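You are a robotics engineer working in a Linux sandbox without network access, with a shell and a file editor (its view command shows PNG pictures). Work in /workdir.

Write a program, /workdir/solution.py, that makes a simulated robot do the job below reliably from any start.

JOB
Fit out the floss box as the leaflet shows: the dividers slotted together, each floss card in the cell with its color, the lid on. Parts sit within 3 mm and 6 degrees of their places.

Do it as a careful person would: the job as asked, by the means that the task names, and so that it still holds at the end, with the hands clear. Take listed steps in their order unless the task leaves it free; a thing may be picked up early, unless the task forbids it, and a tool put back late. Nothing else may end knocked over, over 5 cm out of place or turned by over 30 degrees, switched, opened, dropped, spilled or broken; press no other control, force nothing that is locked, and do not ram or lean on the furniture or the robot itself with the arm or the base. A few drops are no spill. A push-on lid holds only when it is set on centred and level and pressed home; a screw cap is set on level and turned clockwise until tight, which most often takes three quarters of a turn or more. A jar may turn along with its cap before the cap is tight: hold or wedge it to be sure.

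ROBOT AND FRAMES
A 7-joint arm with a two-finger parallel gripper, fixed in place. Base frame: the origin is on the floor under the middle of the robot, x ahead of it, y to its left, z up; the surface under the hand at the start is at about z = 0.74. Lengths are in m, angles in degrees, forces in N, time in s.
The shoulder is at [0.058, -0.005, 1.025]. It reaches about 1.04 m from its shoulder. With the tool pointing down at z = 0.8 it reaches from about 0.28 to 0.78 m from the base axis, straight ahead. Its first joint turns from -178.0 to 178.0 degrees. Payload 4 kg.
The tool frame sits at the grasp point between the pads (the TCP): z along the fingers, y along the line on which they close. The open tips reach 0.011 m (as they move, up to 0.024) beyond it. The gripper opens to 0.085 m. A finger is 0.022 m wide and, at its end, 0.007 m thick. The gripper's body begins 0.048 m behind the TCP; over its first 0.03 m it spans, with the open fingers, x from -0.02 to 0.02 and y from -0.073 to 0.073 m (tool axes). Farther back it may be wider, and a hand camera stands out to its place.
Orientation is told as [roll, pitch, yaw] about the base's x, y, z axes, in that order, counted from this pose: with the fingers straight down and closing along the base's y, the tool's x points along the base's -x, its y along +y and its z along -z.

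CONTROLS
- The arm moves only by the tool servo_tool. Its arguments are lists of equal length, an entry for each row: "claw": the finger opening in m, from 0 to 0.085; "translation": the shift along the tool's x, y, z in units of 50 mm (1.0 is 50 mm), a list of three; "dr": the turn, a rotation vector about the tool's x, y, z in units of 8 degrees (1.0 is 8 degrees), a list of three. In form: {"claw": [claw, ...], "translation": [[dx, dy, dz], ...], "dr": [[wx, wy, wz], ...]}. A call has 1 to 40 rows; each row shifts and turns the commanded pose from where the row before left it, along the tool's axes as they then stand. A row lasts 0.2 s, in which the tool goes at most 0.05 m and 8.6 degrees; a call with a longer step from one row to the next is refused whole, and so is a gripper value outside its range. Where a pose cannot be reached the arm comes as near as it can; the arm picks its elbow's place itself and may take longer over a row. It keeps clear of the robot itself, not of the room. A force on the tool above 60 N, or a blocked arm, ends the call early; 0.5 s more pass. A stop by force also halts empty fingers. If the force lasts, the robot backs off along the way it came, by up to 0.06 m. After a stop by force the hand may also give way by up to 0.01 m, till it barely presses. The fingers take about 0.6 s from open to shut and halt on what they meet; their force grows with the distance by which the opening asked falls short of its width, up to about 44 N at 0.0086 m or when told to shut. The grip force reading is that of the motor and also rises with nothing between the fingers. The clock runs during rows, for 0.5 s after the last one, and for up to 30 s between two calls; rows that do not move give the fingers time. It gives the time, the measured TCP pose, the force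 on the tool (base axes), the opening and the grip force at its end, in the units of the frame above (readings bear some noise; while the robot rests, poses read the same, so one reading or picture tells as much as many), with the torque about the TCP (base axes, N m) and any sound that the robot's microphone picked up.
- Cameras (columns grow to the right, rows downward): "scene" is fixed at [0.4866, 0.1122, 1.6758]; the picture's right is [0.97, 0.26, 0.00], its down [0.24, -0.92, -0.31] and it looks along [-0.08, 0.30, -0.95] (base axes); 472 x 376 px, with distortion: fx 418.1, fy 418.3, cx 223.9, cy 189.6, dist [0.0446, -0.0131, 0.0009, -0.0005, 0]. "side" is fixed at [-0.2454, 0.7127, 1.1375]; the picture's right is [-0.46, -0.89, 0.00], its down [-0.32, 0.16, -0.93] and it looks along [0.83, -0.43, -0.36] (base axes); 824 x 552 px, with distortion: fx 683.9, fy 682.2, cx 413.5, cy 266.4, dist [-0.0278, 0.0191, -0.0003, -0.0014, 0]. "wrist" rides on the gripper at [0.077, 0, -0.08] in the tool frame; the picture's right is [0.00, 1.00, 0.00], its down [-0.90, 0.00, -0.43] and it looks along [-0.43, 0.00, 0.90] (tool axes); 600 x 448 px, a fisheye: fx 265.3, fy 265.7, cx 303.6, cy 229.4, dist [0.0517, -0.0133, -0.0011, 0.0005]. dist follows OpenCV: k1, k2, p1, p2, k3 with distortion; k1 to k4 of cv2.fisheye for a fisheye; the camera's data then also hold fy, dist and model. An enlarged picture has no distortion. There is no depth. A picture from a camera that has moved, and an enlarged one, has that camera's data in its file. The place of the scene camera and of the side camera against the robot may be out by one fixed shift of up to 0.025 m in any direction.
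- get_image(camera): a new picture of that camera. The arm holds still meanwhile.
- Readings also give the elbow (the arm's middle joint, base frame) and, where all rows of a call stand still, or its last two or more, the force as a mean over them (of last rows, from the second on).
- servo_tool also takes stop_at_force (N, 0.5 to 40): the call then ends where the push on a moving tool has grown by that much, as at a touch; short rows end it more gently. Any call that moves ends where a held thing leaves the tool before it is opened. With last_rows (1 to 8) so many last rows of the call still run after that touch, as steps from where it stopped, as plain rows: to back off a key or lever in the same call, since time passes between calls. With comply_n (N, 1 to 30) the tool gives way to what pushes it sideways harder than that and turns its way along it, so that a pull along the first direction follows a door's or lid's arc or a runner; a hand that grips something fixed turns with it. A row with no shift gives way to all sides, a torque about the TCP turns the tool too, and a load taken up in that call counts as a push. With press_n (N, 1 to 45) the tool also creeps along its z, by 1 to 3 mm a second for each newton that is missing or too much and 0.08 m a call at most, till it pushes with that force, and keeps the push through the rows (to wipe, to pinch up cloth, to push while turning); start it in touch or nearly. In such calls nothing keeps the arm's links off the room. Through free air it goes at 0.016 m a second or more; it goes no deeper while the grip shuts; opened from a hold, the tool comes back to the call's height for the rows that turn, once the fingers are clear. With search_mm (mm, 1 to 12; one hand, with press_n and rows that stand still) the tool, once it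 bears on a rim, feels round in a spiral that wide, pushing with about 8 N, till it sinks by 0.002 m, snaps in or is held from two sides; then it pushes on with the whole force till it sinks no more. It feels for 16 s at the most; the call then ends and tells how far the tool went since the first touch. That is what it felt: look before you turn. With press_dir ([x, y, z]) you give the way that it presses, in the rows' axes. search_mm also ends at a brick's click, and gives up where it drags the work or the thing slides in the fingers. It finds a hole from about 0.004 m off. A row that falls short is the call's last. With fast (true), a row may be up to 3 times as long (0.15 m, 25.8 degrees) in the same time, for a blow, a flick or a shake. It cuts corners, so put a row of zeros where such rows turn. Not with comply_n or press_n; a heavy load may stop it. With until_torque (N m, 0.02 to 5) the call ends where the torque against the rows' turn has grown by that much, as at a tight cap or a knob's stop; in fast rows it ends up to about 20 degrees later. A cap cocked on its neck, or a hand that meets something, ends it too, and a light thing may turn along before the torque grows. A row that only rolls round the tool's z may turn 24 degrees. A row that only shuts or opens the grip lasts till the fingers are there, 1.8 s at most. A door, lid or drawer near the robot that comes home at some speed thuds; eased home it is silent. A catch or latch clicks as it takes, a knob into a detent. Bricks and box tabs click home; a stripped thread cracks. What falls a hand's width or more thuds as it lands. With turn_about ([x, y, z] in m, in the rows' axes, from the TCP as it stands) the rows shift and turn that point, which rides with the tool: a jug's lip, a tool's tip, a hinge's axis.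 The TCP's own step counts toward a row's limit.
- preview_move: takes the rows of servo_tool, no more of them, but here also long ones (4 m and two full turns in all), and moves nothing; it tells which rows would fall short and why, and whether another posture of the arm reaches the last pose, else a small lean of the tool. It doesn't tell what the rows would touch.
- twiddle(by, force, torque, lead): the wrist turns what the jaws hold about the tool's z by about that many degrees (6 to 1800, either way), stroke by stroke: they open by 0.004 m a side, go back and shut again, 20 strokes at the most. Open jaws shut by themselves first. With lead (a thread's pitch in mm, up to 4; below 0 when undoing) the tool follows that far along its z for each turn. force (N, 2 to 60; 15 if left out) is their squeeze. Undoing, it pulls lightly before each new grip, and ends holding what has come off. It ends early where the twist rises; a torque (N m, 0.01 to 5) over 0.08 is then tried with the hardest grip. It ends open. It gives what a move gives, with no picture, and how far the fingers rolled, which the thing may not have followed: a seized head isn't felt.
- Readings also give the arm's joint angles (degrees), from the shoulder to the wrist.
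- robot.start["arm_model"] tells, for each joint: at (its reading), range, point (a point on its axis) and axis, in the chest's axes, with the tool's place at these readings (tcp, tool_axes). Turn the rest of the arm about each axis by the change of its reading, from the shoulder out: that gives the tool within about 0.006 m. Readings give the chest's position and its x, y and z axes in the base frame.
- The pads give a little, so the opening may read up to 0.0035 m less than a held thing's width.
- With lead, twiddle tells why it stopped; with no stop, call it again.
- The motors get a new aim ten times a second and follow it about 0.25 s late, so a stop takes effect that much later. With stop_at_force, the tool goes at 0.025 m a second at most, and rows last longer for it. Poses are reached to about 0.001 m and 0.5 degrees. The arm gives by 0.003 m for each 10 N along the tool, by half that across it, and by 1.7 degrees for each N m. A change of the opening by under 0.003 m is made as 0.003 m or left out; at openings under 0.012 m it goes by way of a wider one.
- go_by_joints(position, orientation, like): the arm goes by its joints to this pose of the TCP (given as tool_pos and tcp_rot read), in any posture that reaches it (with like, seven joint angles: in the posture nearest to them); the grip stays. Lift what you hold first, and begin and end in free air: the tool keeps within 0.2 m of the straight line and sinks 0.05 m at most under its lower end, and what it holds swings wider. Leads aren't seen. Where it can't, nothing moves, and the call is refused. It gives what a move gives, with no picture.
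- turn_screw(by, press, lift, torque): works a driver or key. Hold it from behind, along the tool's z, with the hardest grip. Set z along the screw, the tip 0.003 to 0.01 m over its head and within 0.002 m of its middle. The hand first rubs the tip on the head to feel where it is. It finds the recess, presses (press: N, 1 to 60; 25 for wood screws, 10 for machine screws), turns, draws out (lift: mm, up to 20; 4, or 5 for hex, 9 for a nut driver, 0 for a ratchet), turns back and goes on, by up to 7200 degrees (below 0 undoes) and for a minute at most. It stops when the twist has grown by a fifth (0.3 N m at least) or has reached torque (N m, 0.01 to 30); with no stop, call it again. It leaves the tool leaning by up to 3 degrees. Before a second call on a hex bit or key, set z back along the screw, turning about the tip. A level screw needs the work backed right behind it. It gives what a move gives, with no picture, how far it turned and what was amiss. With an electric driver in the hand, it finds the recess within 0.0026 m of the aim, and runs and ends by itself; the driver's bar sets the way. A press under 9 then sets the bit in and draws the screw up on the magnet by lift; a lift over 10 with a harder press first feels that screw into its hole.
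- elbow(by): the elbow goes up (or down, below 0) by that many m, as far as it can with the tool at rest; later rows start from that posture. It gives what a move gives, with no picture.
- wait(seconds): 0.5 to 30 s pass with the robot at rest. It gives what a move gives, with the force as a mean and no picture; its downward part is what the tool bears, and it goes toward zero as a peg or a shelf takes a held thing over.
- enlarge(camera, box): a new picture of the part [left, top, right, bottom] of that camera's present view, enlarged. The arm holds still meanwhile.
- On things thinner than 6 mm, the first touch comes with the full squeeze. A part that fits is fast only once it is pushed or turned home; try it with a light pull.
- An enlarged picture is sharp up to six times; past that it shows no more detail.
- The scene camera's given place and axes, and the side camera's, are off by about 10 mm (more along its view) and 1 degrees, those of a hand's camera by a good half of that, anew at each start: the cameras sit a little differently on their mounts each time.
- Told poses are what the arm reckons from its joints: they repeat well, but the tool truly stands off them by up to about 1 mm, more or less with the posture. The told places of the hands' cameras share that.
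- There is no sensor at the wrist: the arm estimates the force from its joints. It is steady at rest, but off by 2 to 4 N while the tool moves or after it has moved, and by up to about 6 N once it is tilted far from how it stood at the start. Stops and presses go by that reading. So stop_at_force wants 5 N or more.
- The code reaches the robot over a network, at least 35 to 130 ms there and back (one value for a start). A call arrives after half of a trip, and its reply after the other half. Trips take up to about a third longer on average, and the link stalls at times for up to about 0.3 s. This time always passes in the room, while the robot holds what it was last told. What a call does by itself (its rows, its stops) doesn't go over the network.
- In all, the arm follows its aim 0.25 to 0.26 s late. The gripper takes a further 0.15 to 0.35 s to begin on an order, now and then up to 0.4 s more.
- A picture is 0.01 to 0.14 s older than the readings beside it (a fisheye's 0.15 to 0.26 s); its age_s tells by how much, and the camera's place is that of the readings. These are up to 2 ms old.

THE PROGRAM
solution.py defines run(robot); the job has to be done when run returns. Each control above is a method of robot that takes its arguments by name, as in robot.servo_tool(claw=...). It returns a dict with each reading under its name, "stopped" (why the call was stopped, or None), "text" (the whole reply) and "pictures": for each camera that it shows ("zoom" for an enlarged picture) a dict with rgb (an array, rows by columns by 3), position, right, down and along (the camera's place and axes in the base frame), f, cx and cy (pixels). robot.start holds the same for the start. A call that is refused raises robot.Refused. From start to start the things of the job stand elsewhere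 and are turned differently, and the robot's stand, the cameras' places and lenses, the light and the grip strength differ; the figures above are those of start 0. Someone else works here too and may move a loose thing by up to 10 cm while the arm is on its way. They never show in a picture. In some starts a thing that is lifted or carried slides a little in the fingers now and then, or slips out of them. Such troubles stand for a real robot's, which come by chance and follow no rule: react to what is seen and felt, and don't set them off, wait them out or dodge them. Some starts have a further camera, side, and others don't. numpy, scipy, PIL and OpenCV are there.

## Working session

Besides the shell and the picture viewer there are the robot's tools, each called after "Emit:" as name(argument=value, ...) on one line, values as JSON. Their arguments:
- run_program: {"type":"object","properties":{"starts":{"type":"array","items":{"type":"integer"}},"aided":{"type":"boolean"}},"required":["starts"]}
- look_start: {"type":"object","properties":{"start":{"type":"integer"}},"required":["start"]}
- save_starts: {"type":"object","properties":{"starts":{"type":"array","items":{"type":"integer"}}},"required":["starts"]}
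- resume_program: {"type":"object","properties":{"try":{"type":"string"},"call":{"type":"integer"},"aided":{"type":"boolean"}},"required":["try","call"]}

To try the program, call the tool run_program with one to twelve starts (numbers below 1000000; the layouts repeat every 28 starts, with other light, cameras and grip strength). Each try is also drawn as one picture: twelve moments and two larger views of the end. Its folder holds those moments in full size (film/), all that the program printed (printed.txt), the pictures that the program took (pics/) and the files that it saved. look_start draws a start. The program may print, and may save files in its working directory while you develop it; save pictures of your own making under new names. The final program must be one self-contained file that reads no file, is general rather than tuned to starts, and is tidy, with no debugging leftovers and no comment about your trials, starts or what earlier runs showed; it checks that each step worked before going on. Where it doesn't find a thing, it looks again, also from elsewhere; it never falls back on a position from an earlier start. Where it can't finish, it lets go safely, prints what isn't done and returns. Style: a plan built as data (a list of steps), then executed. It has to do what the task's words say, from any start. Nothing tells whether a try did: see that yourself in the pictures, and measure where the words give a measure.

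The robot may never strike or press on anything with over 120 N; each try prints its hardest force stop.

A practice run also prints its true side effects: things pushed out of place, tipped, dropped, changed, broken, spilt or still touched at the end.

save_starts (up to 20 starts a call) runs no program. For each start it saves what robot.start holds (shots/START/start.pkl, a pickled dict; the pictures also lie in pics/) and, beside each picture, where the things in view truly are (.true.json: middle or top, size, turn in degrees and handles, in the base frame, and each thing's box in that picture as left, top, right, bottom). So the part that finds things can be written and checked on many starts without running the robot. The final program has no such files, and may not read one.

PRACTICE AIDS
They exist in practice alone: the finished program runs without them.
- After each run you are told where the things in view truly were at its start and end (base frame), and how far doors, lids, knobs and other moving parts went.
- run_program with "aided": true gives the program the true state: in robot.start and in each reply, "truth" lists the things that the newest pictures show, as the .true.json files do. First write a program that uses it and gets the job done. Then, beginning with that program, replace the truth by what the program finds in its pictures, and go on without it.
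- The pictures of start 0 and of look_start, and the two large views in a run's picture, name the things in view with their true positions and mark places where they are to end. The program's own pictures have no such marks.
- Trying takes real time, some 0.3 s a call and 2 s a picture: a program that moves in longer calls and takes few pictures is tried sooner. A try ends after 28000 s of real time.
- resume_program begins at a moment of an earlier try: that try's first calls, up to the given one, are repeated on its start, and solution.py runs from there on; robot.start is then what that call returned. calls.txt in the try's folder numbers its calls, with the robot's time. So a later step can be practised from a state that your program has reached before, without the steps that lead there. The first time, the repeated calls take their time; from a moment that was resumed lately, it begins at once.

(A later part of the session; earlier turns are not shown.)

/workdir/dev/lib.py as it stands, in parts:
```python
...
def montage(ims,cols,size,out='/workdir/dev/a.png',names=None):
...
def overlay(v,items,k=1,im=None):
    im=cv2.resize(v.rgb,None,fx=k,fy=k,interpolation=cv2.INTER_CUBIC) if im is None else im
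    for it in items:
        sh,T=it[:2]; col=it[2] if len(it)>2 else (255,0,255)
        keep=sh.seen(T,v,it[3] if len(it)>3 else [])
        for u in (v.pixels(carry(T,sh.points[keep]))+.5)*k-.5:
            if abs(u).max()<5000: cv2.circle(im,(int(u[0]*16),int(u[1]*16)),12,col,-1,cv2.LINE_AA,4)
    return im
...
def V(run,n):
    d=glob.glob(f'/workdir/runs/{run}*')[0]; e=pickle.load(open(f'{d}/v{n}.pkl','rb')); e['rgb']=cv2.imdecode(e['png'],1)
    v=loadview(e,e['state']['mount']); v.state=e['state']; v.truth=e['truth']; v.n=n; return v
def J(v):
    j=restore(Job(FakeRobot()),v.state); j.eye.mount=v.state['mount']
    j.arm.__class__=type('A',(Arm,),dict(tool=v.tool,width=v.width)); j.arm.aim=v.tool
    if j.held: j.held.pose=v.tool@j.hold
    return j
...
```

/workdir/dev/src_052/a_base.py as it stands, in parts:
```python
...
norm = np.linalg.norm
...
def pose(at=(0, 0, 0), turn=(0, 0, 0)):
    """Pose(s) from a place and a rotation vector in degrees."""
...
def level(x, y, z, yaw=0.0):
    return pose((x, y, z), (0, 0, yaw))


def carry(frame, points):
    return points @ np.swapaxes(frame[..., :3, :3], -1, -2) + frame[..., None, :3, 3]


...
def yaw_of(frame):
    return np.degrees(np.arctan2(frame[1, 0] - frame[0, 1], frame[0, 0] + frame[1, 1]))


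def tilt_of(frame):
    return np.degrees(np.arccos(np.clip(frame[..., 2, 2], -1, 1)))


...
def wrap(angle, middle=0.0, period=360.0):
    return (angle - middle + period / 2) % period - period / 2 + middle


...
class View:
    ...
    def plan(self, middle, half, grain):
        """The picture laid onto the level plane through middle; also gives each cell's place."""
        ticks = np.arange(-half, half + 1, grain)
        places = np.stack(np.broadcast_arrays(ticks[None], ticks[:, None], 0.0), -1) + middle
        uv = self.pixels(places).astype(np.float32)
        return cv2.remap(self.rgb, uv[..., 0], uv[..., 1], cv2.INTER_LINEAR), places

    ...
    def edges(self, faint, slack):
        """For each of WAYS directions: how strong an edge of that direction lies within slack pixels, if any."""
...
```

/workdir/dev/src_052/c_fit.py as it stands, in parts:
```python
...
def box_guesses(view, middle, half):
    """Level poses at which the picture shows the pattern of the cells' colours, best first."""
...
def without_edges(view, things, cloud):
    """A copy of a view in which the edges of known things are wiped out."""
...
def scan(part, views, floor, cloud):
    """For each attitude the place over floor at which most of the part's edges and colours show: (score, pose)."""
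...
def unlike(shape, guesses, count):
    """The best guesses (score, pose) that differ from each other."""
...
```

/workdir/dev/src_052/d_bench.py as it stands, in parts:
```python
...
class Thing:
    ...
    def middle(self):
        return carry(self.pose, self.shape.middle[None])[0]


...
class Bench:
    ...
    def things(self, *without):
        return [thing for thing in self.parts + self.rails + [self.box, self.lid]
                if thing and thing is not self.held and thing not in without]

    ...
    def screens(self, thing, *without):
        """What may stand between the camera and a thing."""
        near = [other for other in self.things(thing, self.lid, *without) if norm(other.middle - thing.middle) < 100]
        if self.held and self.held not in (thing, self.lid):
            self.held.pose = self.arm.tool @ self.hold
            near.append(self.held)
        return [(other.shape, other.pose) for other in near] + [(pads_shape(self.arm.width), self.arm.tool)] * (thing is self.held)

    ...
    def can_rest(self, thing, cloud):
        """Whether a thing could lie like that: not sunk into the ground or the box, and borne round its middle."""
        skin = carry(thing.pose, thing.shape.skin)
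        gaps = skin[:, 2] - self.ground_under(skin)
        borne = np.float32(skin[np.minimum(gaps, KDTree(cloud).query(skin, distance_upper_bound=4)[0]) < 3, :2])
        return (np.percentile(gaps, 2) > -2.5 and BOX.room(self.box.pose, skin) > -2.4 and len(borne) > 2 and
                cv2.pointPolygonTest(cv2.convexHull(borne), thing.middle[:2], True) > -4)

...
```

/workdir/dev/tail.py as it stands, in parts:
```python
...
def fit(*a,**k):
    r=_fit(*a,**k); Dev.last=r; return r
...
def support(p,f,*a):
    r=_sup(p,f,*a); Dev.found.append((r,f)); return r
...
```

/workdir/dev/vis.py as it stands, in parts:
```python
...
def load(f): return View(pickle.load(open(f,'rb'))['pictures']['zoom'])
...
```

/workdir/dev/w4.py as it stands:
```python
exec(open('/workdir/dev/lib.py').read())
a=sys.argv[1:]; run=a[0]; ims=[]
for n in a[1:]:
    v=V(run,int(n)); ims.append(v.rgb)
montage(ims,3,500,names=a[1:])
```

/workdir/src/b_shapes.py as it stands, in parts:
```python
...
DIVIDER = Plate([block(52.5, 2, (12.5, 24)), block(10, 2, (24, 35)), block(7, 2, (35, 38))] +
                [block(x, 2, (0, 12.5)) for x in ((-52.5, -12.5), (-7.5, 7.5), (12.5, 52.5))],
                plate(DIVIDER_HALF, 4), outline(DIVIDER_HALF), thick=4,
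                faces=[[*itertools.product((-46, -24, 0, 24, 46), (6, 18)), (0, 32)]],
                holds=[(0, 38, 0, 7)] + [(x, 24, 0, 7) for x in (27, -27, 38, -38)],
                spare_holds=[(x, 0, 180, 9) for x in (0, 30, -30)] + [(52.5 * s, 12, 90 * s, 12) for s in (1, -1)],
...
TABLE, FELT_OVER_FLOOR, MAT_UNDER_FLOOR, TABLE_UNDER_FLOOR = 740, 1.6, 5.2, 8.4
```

View /workdir/dev/a.png

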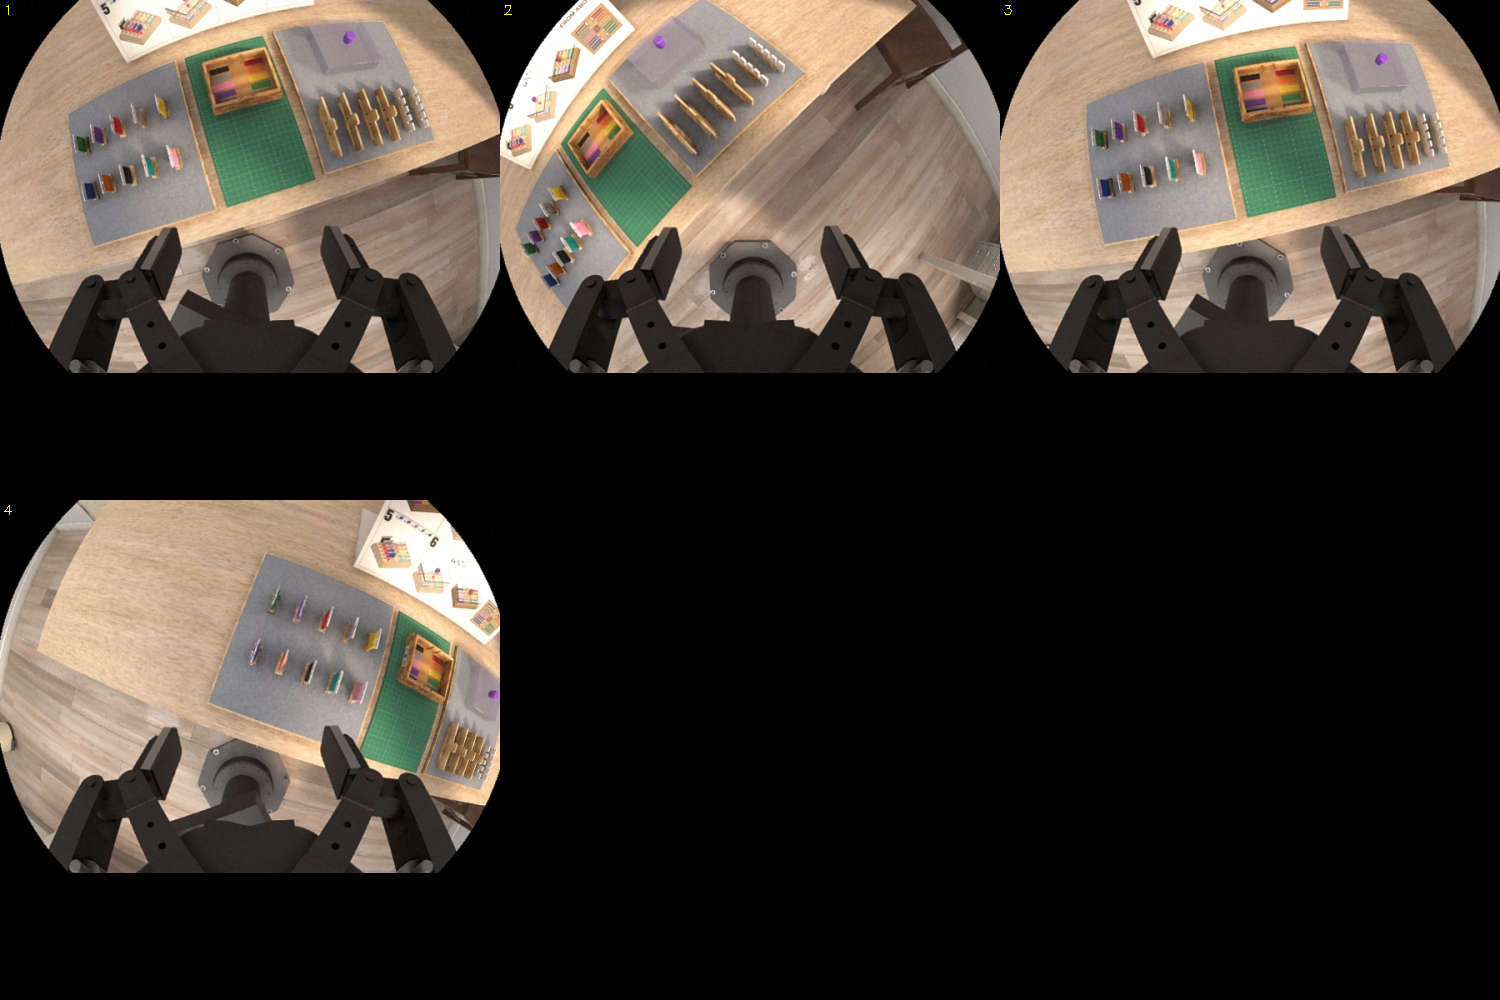

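```bash
cd /workdir && cat dev/lib.py | head -40; grep -n "def box_guesses" -B22 -A26 src/c_fit.py
```

```text
import glob,pickle,sys,time
src=''.join(open(f).read() for f in sorted(glob.glob('/workdir/src/*.py')))
exec(compile(src,'core','exec'))
np.set_printoptions(precision=2,suppress=True,linewidth=160)
def montage(ims,cols,size,out='/workdir/dev/a.png',names=None):
    o=[]
    for i,im in enumerate(ims):
        if im.ndim==2: im=np.dstack([np.clip(im*(255 if im.max()<=1.5 else 1),0,255).astype(np.uint8)]*3)
        k=size/max(im.shape[:2]); im=cv2.resize(im[:,:,::-1],None,fx=k,fy=k,interpolation=cv2.INTER_AREA if k<1 else cv2.INTER_CUBIC)
        c=np.zeros((size,size,3),np.uint8); c[:im.shape[0],:im.shape[1]]=im[:size,:size]
        if names: cv2.putText(c,str(names[i]),(3,14),0,0.45,(0,255,255),1)
        o.append(c)
    while len(o)%cols: o.append(o[0]*0)
    cv2.imwrite(out,np.vstack([np.hstack(o[i:i+cols]) for i in range(0,len(o),cols)]))
def loadview(e,mount):
    v=View.__new__(View); v.rgb=e['rgb']; v.lens=e['lens']; v.tool=e['tool']; v.width=e['width']; v.frame=v.tool@mount; v.cache={}; return v
def loadrun(s,run='012'):
    return pickle.load(open(f'/workdir/runs/{run}_start{s}/data.pkl','rb'))
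S12=[2,3,4,5,6,7,8,10,13,17,22,25]
def overlay(v,items,k=1,im=None):
    im=cv2.resize(v.rgb,None,fx=k,fy=k,interpolation=cv2.INTER_CUBIC) if im is None else im
    for it in items:
        sh,T=it[:2]; col=it[2] if len(it)>2 else (255,0,255)
        keep=sh.seen(T,v,it[3] if len(it)>3 else [])
        for u in (v.pixels(carry(T,sh.points[keep]))+.5)*k-.5:
            if abs(u).max()<5000: cv2.circle(im,(int(u[0]*16),int(u[1]*16)),12,col,-1,cv2.LINE_AA,4)
    return im
SH=lambda n: COMB if 'comb' in n else DIVIDER if 'div' in n else CARD
def restore(j,st):
    j.box=Thing('box',BOX,st['box']) if st['box'] is not None else None
    j.lid=Thing('lid',LID,st['lid']) if st['lid'] is not None else None
    j.parts=[Thing(n,SH(n),T) for n,T,_ in st['parts']]
    for p,(n,T,seat) in zip(j.parts,st['parts']): p.seat=seat
    for p,c,a in zip(j.parts,st.get('colours',[]),st.get('astray',[])): p.colours=c; p.astray=a
    j.rails=[Thing('rails',RAILS[p.shape],T) for p,T in zip(j.parts,st['rails'])]
    g=[slab(n,T,h) for n,T,h in st['ground']]; j.trays=[t for t in g if t.name=='tray']; j.mat=([t for t in g if t.name=='mat']+[None])[0]
    j.held=None if st['held'] is None else j.lid if st['held']=='lid' else j.parts[st['held']]; j.hold=st['hold']
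    return j
class FakeRobot:
    def __init__(s,start=0): s.start=pickle.load(open(f'/workdir/shots/{start}/start.pkl','rb'))
81-    return nudged(shape, frame, by), float((np.minimum(1, 1.5 * weight) * (abs(misses[0]) < 1.3)).mean())
82-
83-
84-CHROMA = np.float32([[1, 0], [-.5, .866], [-.5, -.866]])
85-
86-
87-def hues(rgb):
88-    """Colours as unit vectors of hue, shortened where they are grey."""
89-    rgb = np.asarray(rgb, np.float32)
90-    chroma = rgb @ CHROMA / (rgb.max(-1, keepdims=True) + 20)
91-    return chroma / np.maximum(norm(chroma, axis=-1, keepdims=True), 0.2)
92-
93-
94-def blob(views, middle, half, grain, colour, width):
95-    """The place on the level plane through middle where all views show most of a hue, and how much."""
96-    plans = [view.plan(middle, half, grain) for view in views]
97-    score = np.min([cv2.GaussianBlur(np.float32(hues(image) @ hues(colour) > 0.88), (0, 0), width / grain)
98-                    for image, _ in plans], 0)
99-    best = np.unravel_index(score.argmax(), score.shape)
100-    return score[best], level(*plans[0][1][best])
101-
102-
103:def box_guesses(view, middle, half):
104-    """Level poses at which the picture shows the pattern of the cells' colours, best first."""
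105-    image, places = view.plan(middle, half, 2.0)
106-    colour = cv2.GaussianBlur(hues(image), (0, 0), 1.0)
107-    wanted = hues(list(COLOURS.values()))
108-    likeness = [np.exp(-((colour - w) ** 2).sum(2) / 0.2) for w in wanted]
109-    guesses = []
110-    for yaw in range(0, 360, 5):
111-        score = 0
112-        for like, (x, y) in zip(likeness, CELLS.values()):
113-            for dx, dy, _ in carry(level(0, 0, 0, yaw), np.array([(x, y + d, 0) for d in (-10, 0, 10)])):
114-                score = score + np.roll(like, (-round(dy / 2), -round(dx / 2)), (0, 1))
115-        best = np.unravel_index(score.argmax(), score.shape)
116-        guesses.append((score[best] / 30, level(*places[best], yaw)))
117-    return sorted(guesses, key=lambda guess: -guess[0])
118-
119-
120-def solve_mount(mount, box, views, found, felt=0.0):
121-    """The camera's mount and the box's pose that explain the edges found from several sides; also the worst misfit.
122-
123-    felt is the weight of the box's given height.
124-    """
125-    def misses(x):
126-        slips = x[10:].reshape(-1, 3)
127-        out = [x[:3] / 10, x[3:6], 12 * slips.ravel(), felt * (x[8:9] - box[2, 3])]
128-        for view, slip, (points, uv, across, weight) in zip(views, slips, found):
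129-            view.frame = view.tool @ mount @ pose(x[:3], x[3:6])
```

```bash
cd /workdir && cat > dev/b1.py <<'E'
exec(open('/workdir/dev/lib.py').read())
import os
for d in sorted(glob.glob('/workdir/runs/0[45]*')):
    run=os.path.basename(d)
    if not os.path.exists(d+'/v1.pkl') or not open(d+'/log.txt').readline().startswith('===== find'): continue
    p=pickle.load(open(d+'/v1.pkl','rb')); t=[t for t in p['truth'] if t['name']=='floss box']
    if not t: print(run,'no truth'); continue
    c=np.multiply(t[0]['centre'],1000); v=V(run,1)
    g=box_guesses(v,np.r_[c[:2],748],220); ok=norm(g[0][1][:2,3]-c[:2])<15
    far=[s for s,T in g if norm(T[:2,3]-g[0][1][:2,3])>20 or abs(wrap(yaw_of(T)-yaw_of(g[0][1])))>30][0]
    print(run[-7:],f'{g[0][0]:.2f}',ok,f'{far:.2f}',end=' | ')
print()
for n in range(1,7):
    v=V('057_start29',n); g=box_guesses(v,np.array([581,299,748.]) if n<5 else np.array([400,-300,748.]),220); print(n,round(g[0][0],2),g[0][1][:2,3],yaw_of(g[0][1]))
v=V('057_start29',3); im,_=v.plan(np.array([581,299,748.]),80,0.5); montage([im,cv2.resize(v.rgb[40:180,230:400],None,fx=3,fy=3)],2,500)
E
python dev/b1.py
```

```text
start12 0.88 True 0.45 | start16 0.67 True 0.46 | start21 0.71 True 0.47 | start11 0.71 True 0.48 | start14 0.71 False 0.41 | start19 0.82 True 0.46 | start20 0.91 True 0.44 | start11 0.70 True 0.48 | start19 0.82 True 0.46 | start23 0.66 True 0.47 | start24 0.83 True 0.43 | start26 0.82 True 0.44 | start27 0.68 True 0.45 | start29 0.54 True 0.46 | start30 0.80 True 0.47 | start31 0.93 True 0.42 | start32 0.92 True 0.40 | start33 0.76 True 0.46 | start34 0.83 True 0.47 | start35 0.85 True 0.44 | start36 0.90 True 0.41 | 
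1 0.54 [575. 299.] -135.0
2 0.5 [573. 293.] -135.0
3 0.54 [575. 299.] -135.0
4 0.46 [573. 305.] -135.0
5 0.32 [ 204. -224.] 170.0
6 0.29 [ 594. -320.] 119.99999999999999
```

View /workdir/dev/a.png

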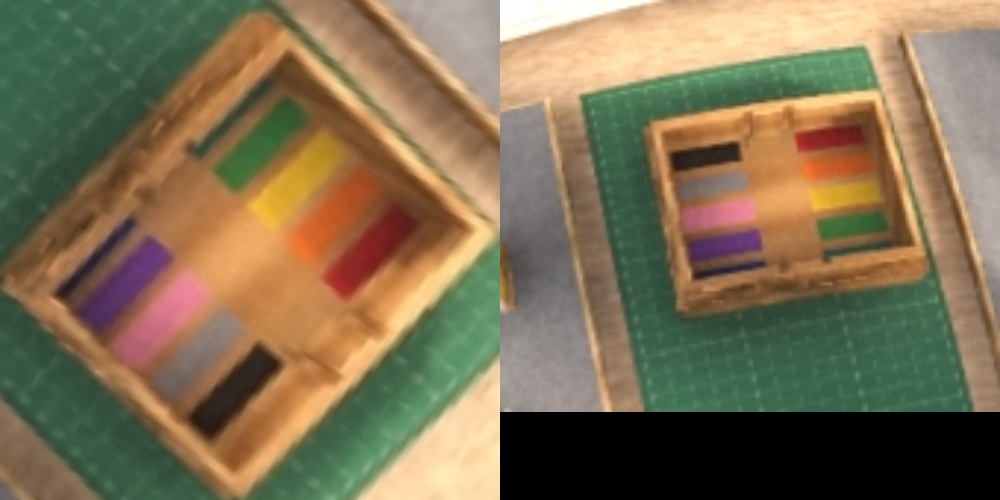

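```bash
cd /workdir && python dev/w4.py 057_start32 29 30 31 50 51 52; python - <<'E'
import pickle,numpy as np
for n in (26,31):
    p=pickle.load(open(f'runs/057_start32/v{n}.pkl','rb'))
    print([(t['centre'],t.get('yaw'),t.get('tilt')) for t in p['truth'] if t['name']=='tab divider'])
print([np.round(T[:3,3],1) for n,T,s in p['state']['parts'][2:6]])
E
grep -E "^    move c(7[5-9]|8[0-3]) " runs/057_start32/log.txt | cut -c1-200
```

```text
[([0.533, 0.294, 0.769], -44.0, 0), ([0.563, 0.265, 0.769], -44.0, 0), ([0.593, 0.236, 0.769], -44.0, 0), ([0.623, 0.207, 0.769], -44.0, 0)]
[([0.528, 0.302, 0.771], -44.0, 31), ([0.563, 0.265, 0.769], -44.0, 0), ([0.593, 0.236, 0.769], -44.0, 0), ([0.623, 0.207, 0.769], -44.0, 0)]
[array([563.8, 265.5, 750.2]), array([623.5, 206.7, 750. ]), array([593.6, 236.1, 750.1]), array([517.4, 334.9, 778.6])]
    move c75 t133.0 [507.  319.5 860.6] [-16.9 -16.7  -0.    8.3] e[-0.3  0.  -0.7] w85.1 j[43 84 -9 55  8] F[-3.0, -1.8, 0.8]  
    move c77 t135.0 [526.3 280.3 834.6] [ 0.1  0.2  0.  13.8] e[ 0.4 -0.3 -0.3] w85.1 j[ 26  83 -22  57  32] F[-2.9, -0.5, 3.1]  
    move c79 t137.2 [533.2 294.7 827.3] [ 0.  -0.1  0.  13. ] e[0.1 0.  0.3] w15.8 j[ 26  80 -23  57  30] F[-0.6, -1.7, -0.3]  
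    move c80 t139.0 [532.8 294.6 805.1] [-0.   0.   0.  12.9] e[-0.3 -0.1  0.1] w15.8 j[ 26  82 -24  55  32] F[-1.7, -1.5, 0.8]  
    move c81 t140.3 [532.9 294.6 805.2] [-0.   0.   0.  12.9] e w4.0 j[ 26  82 -24  55  32] F[-1.7, -1.5, 0.9]  
    move c82 t141.8 [517.1 334.5 833.5] [ 0.2 -0.1  0.   5.6] e[  42.9 -101.9   -0.3] w0.0 j[ 28  78 -24  59  23] F[-0.6, -1.5, -1.9] stopped in row 5: the held thing left the tool; the commanded pose
    move c83 t143.3 [516.8 334.6 833.2] [ 0.3 -0.   0.   5.5] e w7.9 j[ 27  78 -24  59  23] F[-0.7, -1.5, -1.8]  
```

View /workdir/dev/a.png

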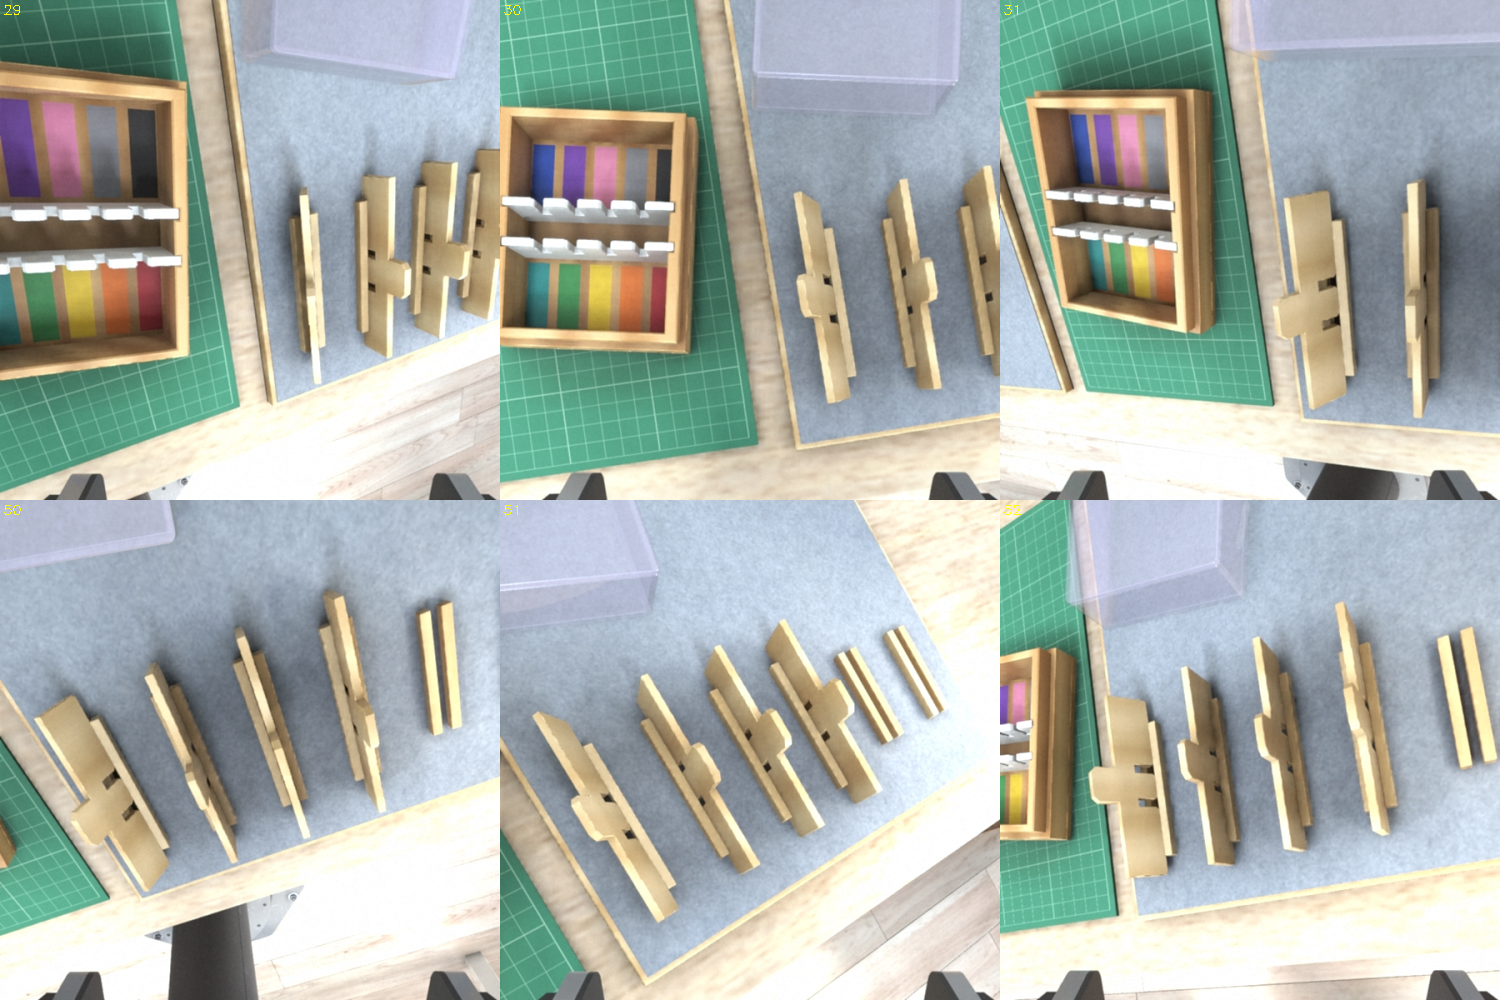

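```bash
cd /workdir && sed -n 1,82p src/c_fit.py; sed -n '/^def colour_at/,$p' src/c_fit.py
```

```text
# ---------------------------------------------------------------- fitting shapes to pictures

def match(shape, frames, view, slack, points, ways):
    """For each of many poses: how well the points lie on the picture's edges, within slack mm."""
    maps = view.edges(shape.faint, int(np.clip(round(slack / view.grain(frames[0, :3, 3])), 1, 14)))
    scores = []
    for chunk in np.array_split(frames, 1 + len(frames) * len(points) // 300000):
        uv, ahead = np.split(view.pixels(carry(chunk, np.vstack([points, points + ways]))), 2, axis=1)
        way = np.arctan2(ahead[..., 0] - uv[..., 0], uv[..., 1] - ahead[..., 1]) * (WAYS / np.pi)
        inside = view.shows(uv)
        u, v = np.moveaxis(np.where(inside[..., None], uv + 0.5, 0).astype(int), -1, 0)
        scores.append(np.where(inside, maps[np.round(way).astype(int) % WAYS, v, u], 50).sum(1) / 255)
    return np.concatenate(scores)


def nudged(shape, frame, by):
    """The pose shifted along and turned about the shape's own axes, at its middle."""
    return frame @ pose(shape.middle + by[..., :3], by[..., 3:]) @ pose(-shape.middle)


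def edge_offsets(view, faint, points, ways, reach):
    """Where the strongest edge lies across each point, to a fraction of a pixel."""
    uv = view.pixels(points)
    along = view.pixels(points + 0.1 * ways) - uv
    along /= norm(along, axis=1, keepdims=True) + 1e-9
    across = along[:, ::-1] * (-1, 1)
    ticks = np.arange(-reach - 1, reach + 1.01, 0.5)
    line = uv[:, None] + across[:, None] * ticks[:, None]
    profile = sum(sample(view.tones(faint), line + k * along[:, None]) for k in (-2, -1, 0, 1, 2)) / 5
    slope = norm(profile[:, 2:] - profile[:, :-2], axis=2)
    best = slope[:, 1:-1].argmax(1) + 1
    a, b, c = (slope[np.arange(len(best)), best + k] for k in (-1, 0, 1))
    offset = ticks[best + 1] + 0.25 * (a - c) / np.minimum(a - 2 * b + c, -1e-9)
    weight = ((b >= a) & (b >= c) & (b > 0.015)) * b / (b + 0.03)
    return uv + across * offset[:, None], across, weight


def edges_found(shape, frame, view, reach, others=()):
    """The shape's visible points and the edges found near them; very fine pixels count for less."""
    keep = shape.seen(frame, view, others)
    keep[0] |= not keep.any()
    points, ways = shape.points[keep], shape.ways[keep] @ frame[:3, :3].T
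    scale = max(1.0, 0.28 / view.grain(frame[:3, 3]))
    uv, across, weight = edge_offsets(view, shape.faint, carry(frame, points), ways, reach * scale)
    return points, uv, across / scale, weight


def fit(shape, frame, views, spread, others=(), rounds=4, tries=500):
    """The pose near frame that suits the pictures best, and the share of its edges that are found (0 to 1).

    spread tells how far it may be off: along and about the shape's own axes.
    """
    spread, by = np.asarray(spread, float), np.zeros(6)
    sway = max(spread[:3].max(), np.radians(spread[3:].max()) * norm(shape.high - shape.low) / 3)
    rng = np.random.default_rng(0)
    crowd = by[None]
    for k in range(rounds):
        scale = 0.5 ** k
        keeps = [np.flatnonzero(shape.seen(nudged(shape, frame, by), view, others)) for view in views]
        keeps = [keep[::1 + len(keep) // 130] for keep in keeps]
        crowd = np.vstack([crowd, crowd[rng.integers(len(crowd), size=tries)] +
                           rng.uniform(-1, 1, (tries, 6)) * spread * scale])
        frames = nudged(shape, frame, crowd)
        score = sum(match(shape, frames, view, sway * scale / 4, shape.points[keep], shape.ways[keep])
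                    for view, keep in zip(views, keeps)) / max(1, sum(map(len, keeps)))
        crowd = crowd[np.argsort(0.01 * ((crowd / np.maximum(spread, 1e-9)) ** 2).sum(1) - score)[:12]]
        by = crowd[0]
    for reach in (3, 2, 1.5):
        found = [(view, *edges_found(shape, nudged(shape, frame, by), view, reach, others)) for view in views]
        weight = np.concatenate([f[4] for f in found])
        for _ in range(2):
            frames = nudged(shape, frame, by + np.vstack([np.zeros(6), 0.01 * np.eye(6)]))
            misses = np.hstack([((view.pixels(carry(frames, points)) - uv) * across).sum(2)
                                for view, points, uv, across, _ in found])
            slopes = (misses[1:] - misses[0]) / 0.01
            pull = slopes * weight / (1 + (misses[0] / (0.4 * reach)) ** 2)
            prior = 10 / np.maximum(spread, 1e-4) ** 2
            by = by - np.linalg.solve(pull @ slopes.T + np.diag(prior), pull @ misses[0] + prior * by)
    return nudged(shape, frame, by), float((np.minimum(1, 1.5 * weight) * (abs(misses[0]) < 1.3)).mean())

def colour_at(points, views):
    return np.median(np.vstack([sample(view.rgb, view.pixels(points))[0] for view in views]), 0)


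def face_colour(shape, frame, views):
    """The colour of a plate in the view that faces it best."""
    return colour_at(carry(frame, shape.faces[0]), [max(views, key=lambda view: abs((inv(frame) @ view.frame)[1, 3]))])


def shade(rgb):
    """A colour as hue with strength, and brightness: nearby values look alike."""
    rgb = np.asarray(rgb, np.float32)
    peak = rgb.max(-1, keepdims=True) + 1
    return np.concatenate([rgb @ CHROMA / peak, 0.35 * np.log(peak)], -1)


def likeness(view, colour):
    """For each pixel: how much it looks like a colour, in more or less light (0 to 255)."""
    off = (shade(cv2.blur(view.rgb, (5, 5))) - shade(colour)) * (1, 1, 0.6)
    return np.uint8(255 * np.exp(-(off ** 2).sum(-1) / (0.12 + 0.25 * norm(shade(colour)[:2])) ** 2))


def flange_contrast(frames, view, white):
    """For each pose of an upright card: how much whiter its upper flange is than what lies beside it."""
    rgb = cv2.GaussianBlur(view.rgb, (0, 0), 0.8) / np.float32(white)
    whiteness = 3 * rgb.min(2) - 2 * rgb.max(2)
    whiteness = np.clip(whiteness / np.float32(np.percentile(whiteness, 99.5)), 0, 1)
    eyes = carry(inv(frames), view.frame[None, :3, 3])[:, 0]
    foot = 7.5 * eyes[:, 1] / eyes[:, 2]
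    low, high = np.minimum(foot, 0) - 0.75, np.maximum(foot, 0) + 0.75
    lines = np.stack([0 * foot - 0.35, 0 * foot + 0.35, foot, low - 0.5, high + 0.5], 1)
    points = np.stack(np.broadcast_arrays(np.linspace(-15, 15, 11), lines[..., None], CARD.height), -1)
    found = sample(whiteness, view.pixels(carry(frames, points.reshape(len(frames), -1, 3))))
    return found.reshape(points.shape[:3]).mean(2) @ (0.35, 0.35, 0.3, -0.5, -0.5)


# ---------------------------------------------------------------- searching for a part that lies anyhow

VOXEL = 2.5


def way_of(view, points, ways):
    """Which of the WAYS directions edges have in a picture."""
    along = view.pixels(points + ways) - view.pixels(points)
    return np.round(np.arctan2(along[..., 0], -along[..., 1]) * (WAYS / np.pi)).astype(int) % WAYS


def in_sight(view, points, cloud):
    """Which points are in the picture and not behind the cloud."""
    cell = VOXEL / view.grain(points.reshape(-1, 3).mean(0))
    size = (np.array(view.rgb.shape[1::-1]) / cell).astype(int) + 2

    def cells(places):
        u, v = np.moveaxis(np.clip(view.pixels(places) / cell + 1, 0, size).astype(int), -1, 0)
        return (u, v), norm(places - view.frame[:3, 3], axis=-1)

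    nearest = np.full(size + 1, np.inf)
    np.minimum.at(nearest, *cells(cloud))
    index, distance = cells(points)
    return view.shows(view.pixels(points)) & (distance < nearest[index] + 2 * VOXEL)


def without_edges(view, things, cloud):
    """A copy of a view in which the edges of known things are wiped out."""
    maps = view.edges(False, None).copy()
    for thing in things:
        points, ways = carry(thing.pose, thing.shape.points), thing.shape.ways @ thing.pose[:3, :3].T
        keep = thing.shape.seen(thing.pose, view, ()) & in_sight(view, points, cloud)
        ends = np.round(view.pixels(points[keep, None] + ways[keep, None] * [[-1.5], [1.5]])).astype(int).tolist()
        for (a, b), way in zip(ends, way_of(view, points[keep], ways[keep])):
            for k in (-1, 0, 1):
                cv2.line(maps[(way + k) % WAYS], a, b, 0, round(1.8 / view.grain(points[0])) + 1)
    view = copy.copy(view)
    view.cache = {(False, None): maps}
    return view


def attitudes(shape):
    """Turns that cover all ways in which a plate can lie."""
    step, roll = np.degrees(5.5 / (shape.high - shape.middle)[[0, 2]])
    angles = [(yaw, pitch, turn) for pitch in np.arange(0, 90 + step / 2, step)
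              for yaw in np.arange(0, 360 if pitch else 180, step / max(np.cos(np.radians(pitch)), 0.1))
              for turn in np.arange(0, 360, 90 / round(90 / roll))]
    return pose(turn=Rotation.from_euler("ZYX", angles, degrees=True).as_rotvec(degrees=True))


def scan(part, views, floor, cloud):
    """For each attitude the place over floor at which most of the part's edges and colours show: (score, pose)."""
    shape, ticks = part.shape, VOXEL * np.arange(-50, 51)
    places = np.stack(np.meshgrid(VOXEL * np.arange(44), ticks, ticks, indexing="ij")[::-1], -1).reshape(-1, 3) + floor
    strides = len(ticks) ** np.arange(3)
    pad, span = 24 * strides[2], 28 * strides[2]
    volumes = []
    for view in views:
        maps = np.concatenate([view.edges(False, round(VOXEL / view.grain(floor))),
                               [likeness(view, colour) for colour in part.colours]])
        shown = in_sight(view, places, cloud)
        u, v = np.where(shown[:, None], view.pixels(places) + 0.5, 0).astype(int).T
        volumes.append(np.pad(np.where(shown, maps[:, v, u], 50) // 4, ((0, 0), (pad, pad))))

    @functools.lru_cache(200)
    def evidence(layers):
        return sum(volume[layer].astype(np.uint16) for volume, layer in zip(volumes, layers))

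    turns = attitudes(shape)
    points = np.vstack([shape.rough[0], *shape.faces])
    offsets = pad + np.round(carry(turns, points - shape.middle) / VOXEL).astype(int) @ strides
    ways = np.stack([way_of(view, floor, carry(turns, shape.rough[1])) for view in views], -1).tolist()
    paints = [[WAYS + k] * len(views) for k, face in enumerate(shape.faces) for _ in face]
    for turn, starts, layers in zip(turns, offsets, ways):
        score = np.zeros(span, np.uint16)
        for start, layer in zip(starts, layers + paints):
            score += evidence(tuple(layer))[start:start + span]
        best = score.argmax()
        yield score[best] / (64 * len(views) * len(points)), pose(places[best]) @ turn @ pose(-shape.middle)


def unlike(shape, guesses, count):
    """The best guesses (score, pose) that differ from each other."""
    probes = shape.middle + (shape.high - shape.middle) * [(-1, 0, 0), (1, 0, 0), (0, 0, 1)]
    kept, taken = [], np.full((1, 3, 3), np.inf)
    for score, frame in sorted(guesses, key=lambda guess: -guess[0]):
        if len(kept) < count and norm(taken - carry(frame, probes), axis=2).max(1).min() > 8:
            kept.append((score, frame))
            taken = np.concatenate([taken, carry(frame @ np.array(shape.twins), probes)])
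    return kept


def support(part, frame, views, others, cloud):
    """How well the views bear out a pose, by edges and by colours (0 to 1)."""
    shape, edges, paints = part.shape, [], []
    for view in views:
        keep = shape.seen(frame, view, others)
        edges.append((match(shape, frame[None], view, 0.5, shape.points[keep], shape.ways[keep])[0], keep.sum()))
        for face, colour in zip(shape.faces, part.colours):
            points = carry(frame, face)
            shown = in_sight(view, points, cloud)
            paints.append((sample(likeness(view, colour), view.pixels(points))[0][shown].sum() / 255, shown.sum()))
    (edges, many), (paints, some) = np.sum(edges, 0), np.sum(paints, 0)
    return edges / (many + 30), paints / (some + 1)
```

```bash
cd /workdir && sed -n 40,80p dev/lib.py; cat > dev/s9.py <<'E'
exec(open('/workdir/dev/lib.py').read())
run='057_start32'
for n,spot in((31,(517.3,334.8)),(34,(517.3,334.8)),(52,(572.3,239.5))):
    j=J(run,n); part=j.parts[5]; raw=[V(run,k) for k in(n-2,n-1,n)]
    floor=np.r_[spot,j.box.pose[2,3]-TABLE_UNDER_FLOOR]
    known=[t for t in j.things(part,j.lid) if norm(t.middle-floor)<210]
    cloud,bearers=j.cloud(floor,210,part,j.lid),j.cloud(floor,210,part)
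    views=[without_edges(v,known,cloud) for v in raw]
    best=[]
    for s in(1,-1):
        T=level(528,302,771,-134)@pose(turn=(31*s,0,0))@pose(-DIVIDER.middle)
        g=Thing(part.name,part.shape,T); others=j.screens(g,part)
        g.pose,q=fit(DIVIDER,T,raw,(3,3,3,10,6,6),others); best.append((q,g.pose,others))
    q,T,others=max(best,key=lambda b:b[0]); g.pose=T
    print(n,'q',round(q,2),g.middle,tilt_of(T),'support raw',np.round(support(part,T,raw,others,cloud),2),'wiped',np.round(support(part,T,views,others,cloud),2),j.can_rest(g,bearers))
    t=time.time(); sc=list(scan(part,views,floor,cloud)); u=unlike(DIVIDER,sc,60)
    d=[min(norm(carry(F@tw,DIVIDER.corners)-carry(T,DIVIDER.corners),axis=1).max() for tw in DIVIDER.twins) for s,F in u]
    print('  rank',np.argmin(d),round(min(d),1),'score',round(u[np.argmin(d)][0],3),'top',round(u[0][0],3),round(u[19][0],3),f'{time.time()-t:.0f}s', [np.round(carry(F,DIVIDER.middle[None])[0]) for s,F in u[:4]])
ims=[overlay(v,[(DIVIDER,T,(255,0,255)),*[(r.shape,r.pose,(0,0,255)) for r in j.rails[2:6]]]) for v in raw]+[v.edges(False,None).max(0) for v in views]
montage(ims,3,500)
E
python dev/s9.py
```

```text
    def __init__(s,start=0): s.start=pickle.load(open(f'/workdir/shots/{start}/start.pkl','rb'))
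def V(run,n):
    d=glob.glob(f'/workdir/runs/{run}*')[0]; e=pickle.load(open(f'{d}/v{n}.pkl','rb')); e['rgb']=cv2.imdecode(e['png'],1)
    v=loadview(e,e['state']['mount']); v.state=e['state']; v.truth=e['truth']; v.n=n; return v
def J(v):
    j=restore(Job(FakeRobot()),v.state); j.eye.mount=v.state['mount']
    j.arm.__class__=type('A',(Arm,),dict(tool=v.tool,width=v.width)); j.arm.aim=v.tool
    if j.held: j.held.pose=v.tool@j.hold
    return j
def marks(v,sh,T,others=(),k=1,im=None):
    im=cv2.resize(v.rgb,None,fx=k,fy=k,interpolation=cv2.INTER_CUBIC) if im is None else im
    pts,uv,ac,w=edges_found(sh,T,v,1.5,others); p=v.pixels(carry(T,pts)); ok=np.minimum(1,1.5*w)*(abs(((p-uv)*ac).sum(1))<1.3)
    for u,o in zip((p+.5)*k-.5,ok): cv2.circle(im,(int(u[0]*16),int(u[1]*16)),16,(0,255,0) if o>.6 else (255,255,0) if o>0 else (255,0,0),-1,cv2.LINE_AA,4)
    return imTraceback (most recent call last):
  File "/workdir/dev/s9.py", line 4, in <module>
    j=J(run,n); part=j.parts[5]; raw=[V(run,k) for k in(n-2,n-1,n)]
TypeError: J() takes 1 positional argument but 2 were given
```

View /workdir/dev/a.png

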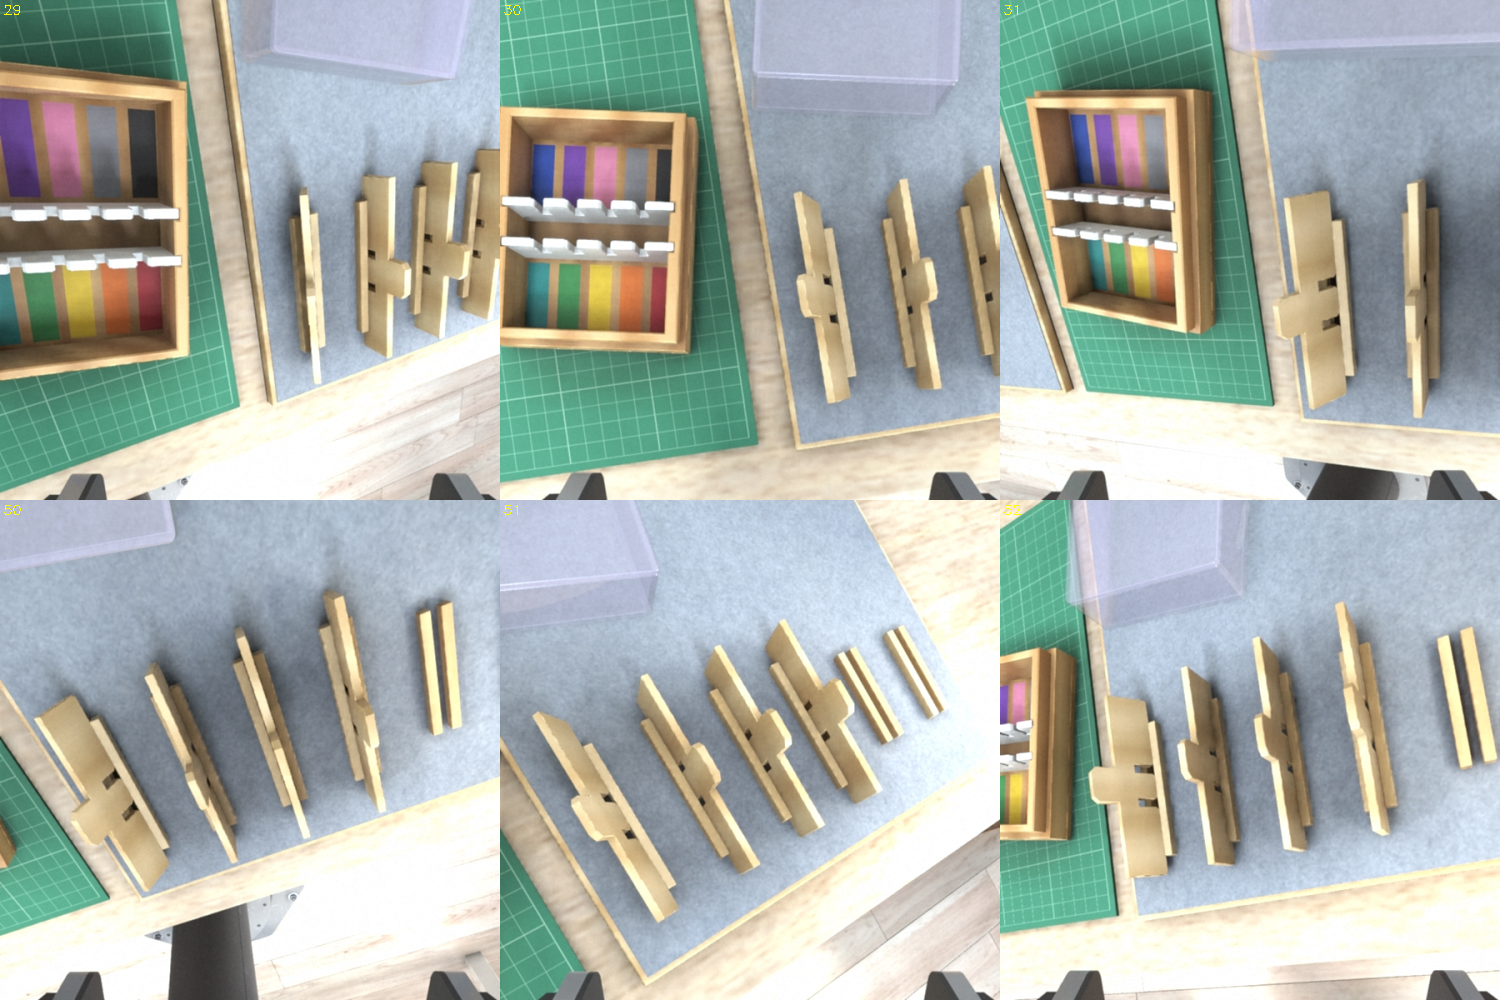

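```bash
cd /workdir && sed -i 's/j=J(run,n); part/j=J(V(run,n)); part/' dev/s9.py && python dev/s9.py
```

```text
31 q 0.88 [527.99 301.5  770.67] 30.237952038514877 support raw [0.55 0.56] wiped [0.38 0.56] False
  rank 15 37.2 score 0.584 top 0.631 0.581 20s [array([547., 360., 765.]), array([545., 362., 768.]), array([547., 362., 763.]), array([545., 362., 770.])]
34 q 0.9 [527.97 301.42 770.68] 30.753529990982457 support raw [0.57 0.54] wiped [0.4  0.54] False
  rank 7 43.8 score 0.592 top 0.635 0.581 20s [array([525., 355., 783.]), array([527., 357., 773.]), array([522., 355., 788.]), array([520., 355., 793.])]
52 q 0.86 [528.32 301.63 770.52] 29.9380956361909 support raw [0.56 0.69] wiped [0.54 0.69] False
  rank 0 4.0 score 0.609 top 0.609 0.551 20s [array([527., 302., 770.]), array([530., 302., 773.]), array([507., 302., 783.]), array([510., 310., 785.])]
```

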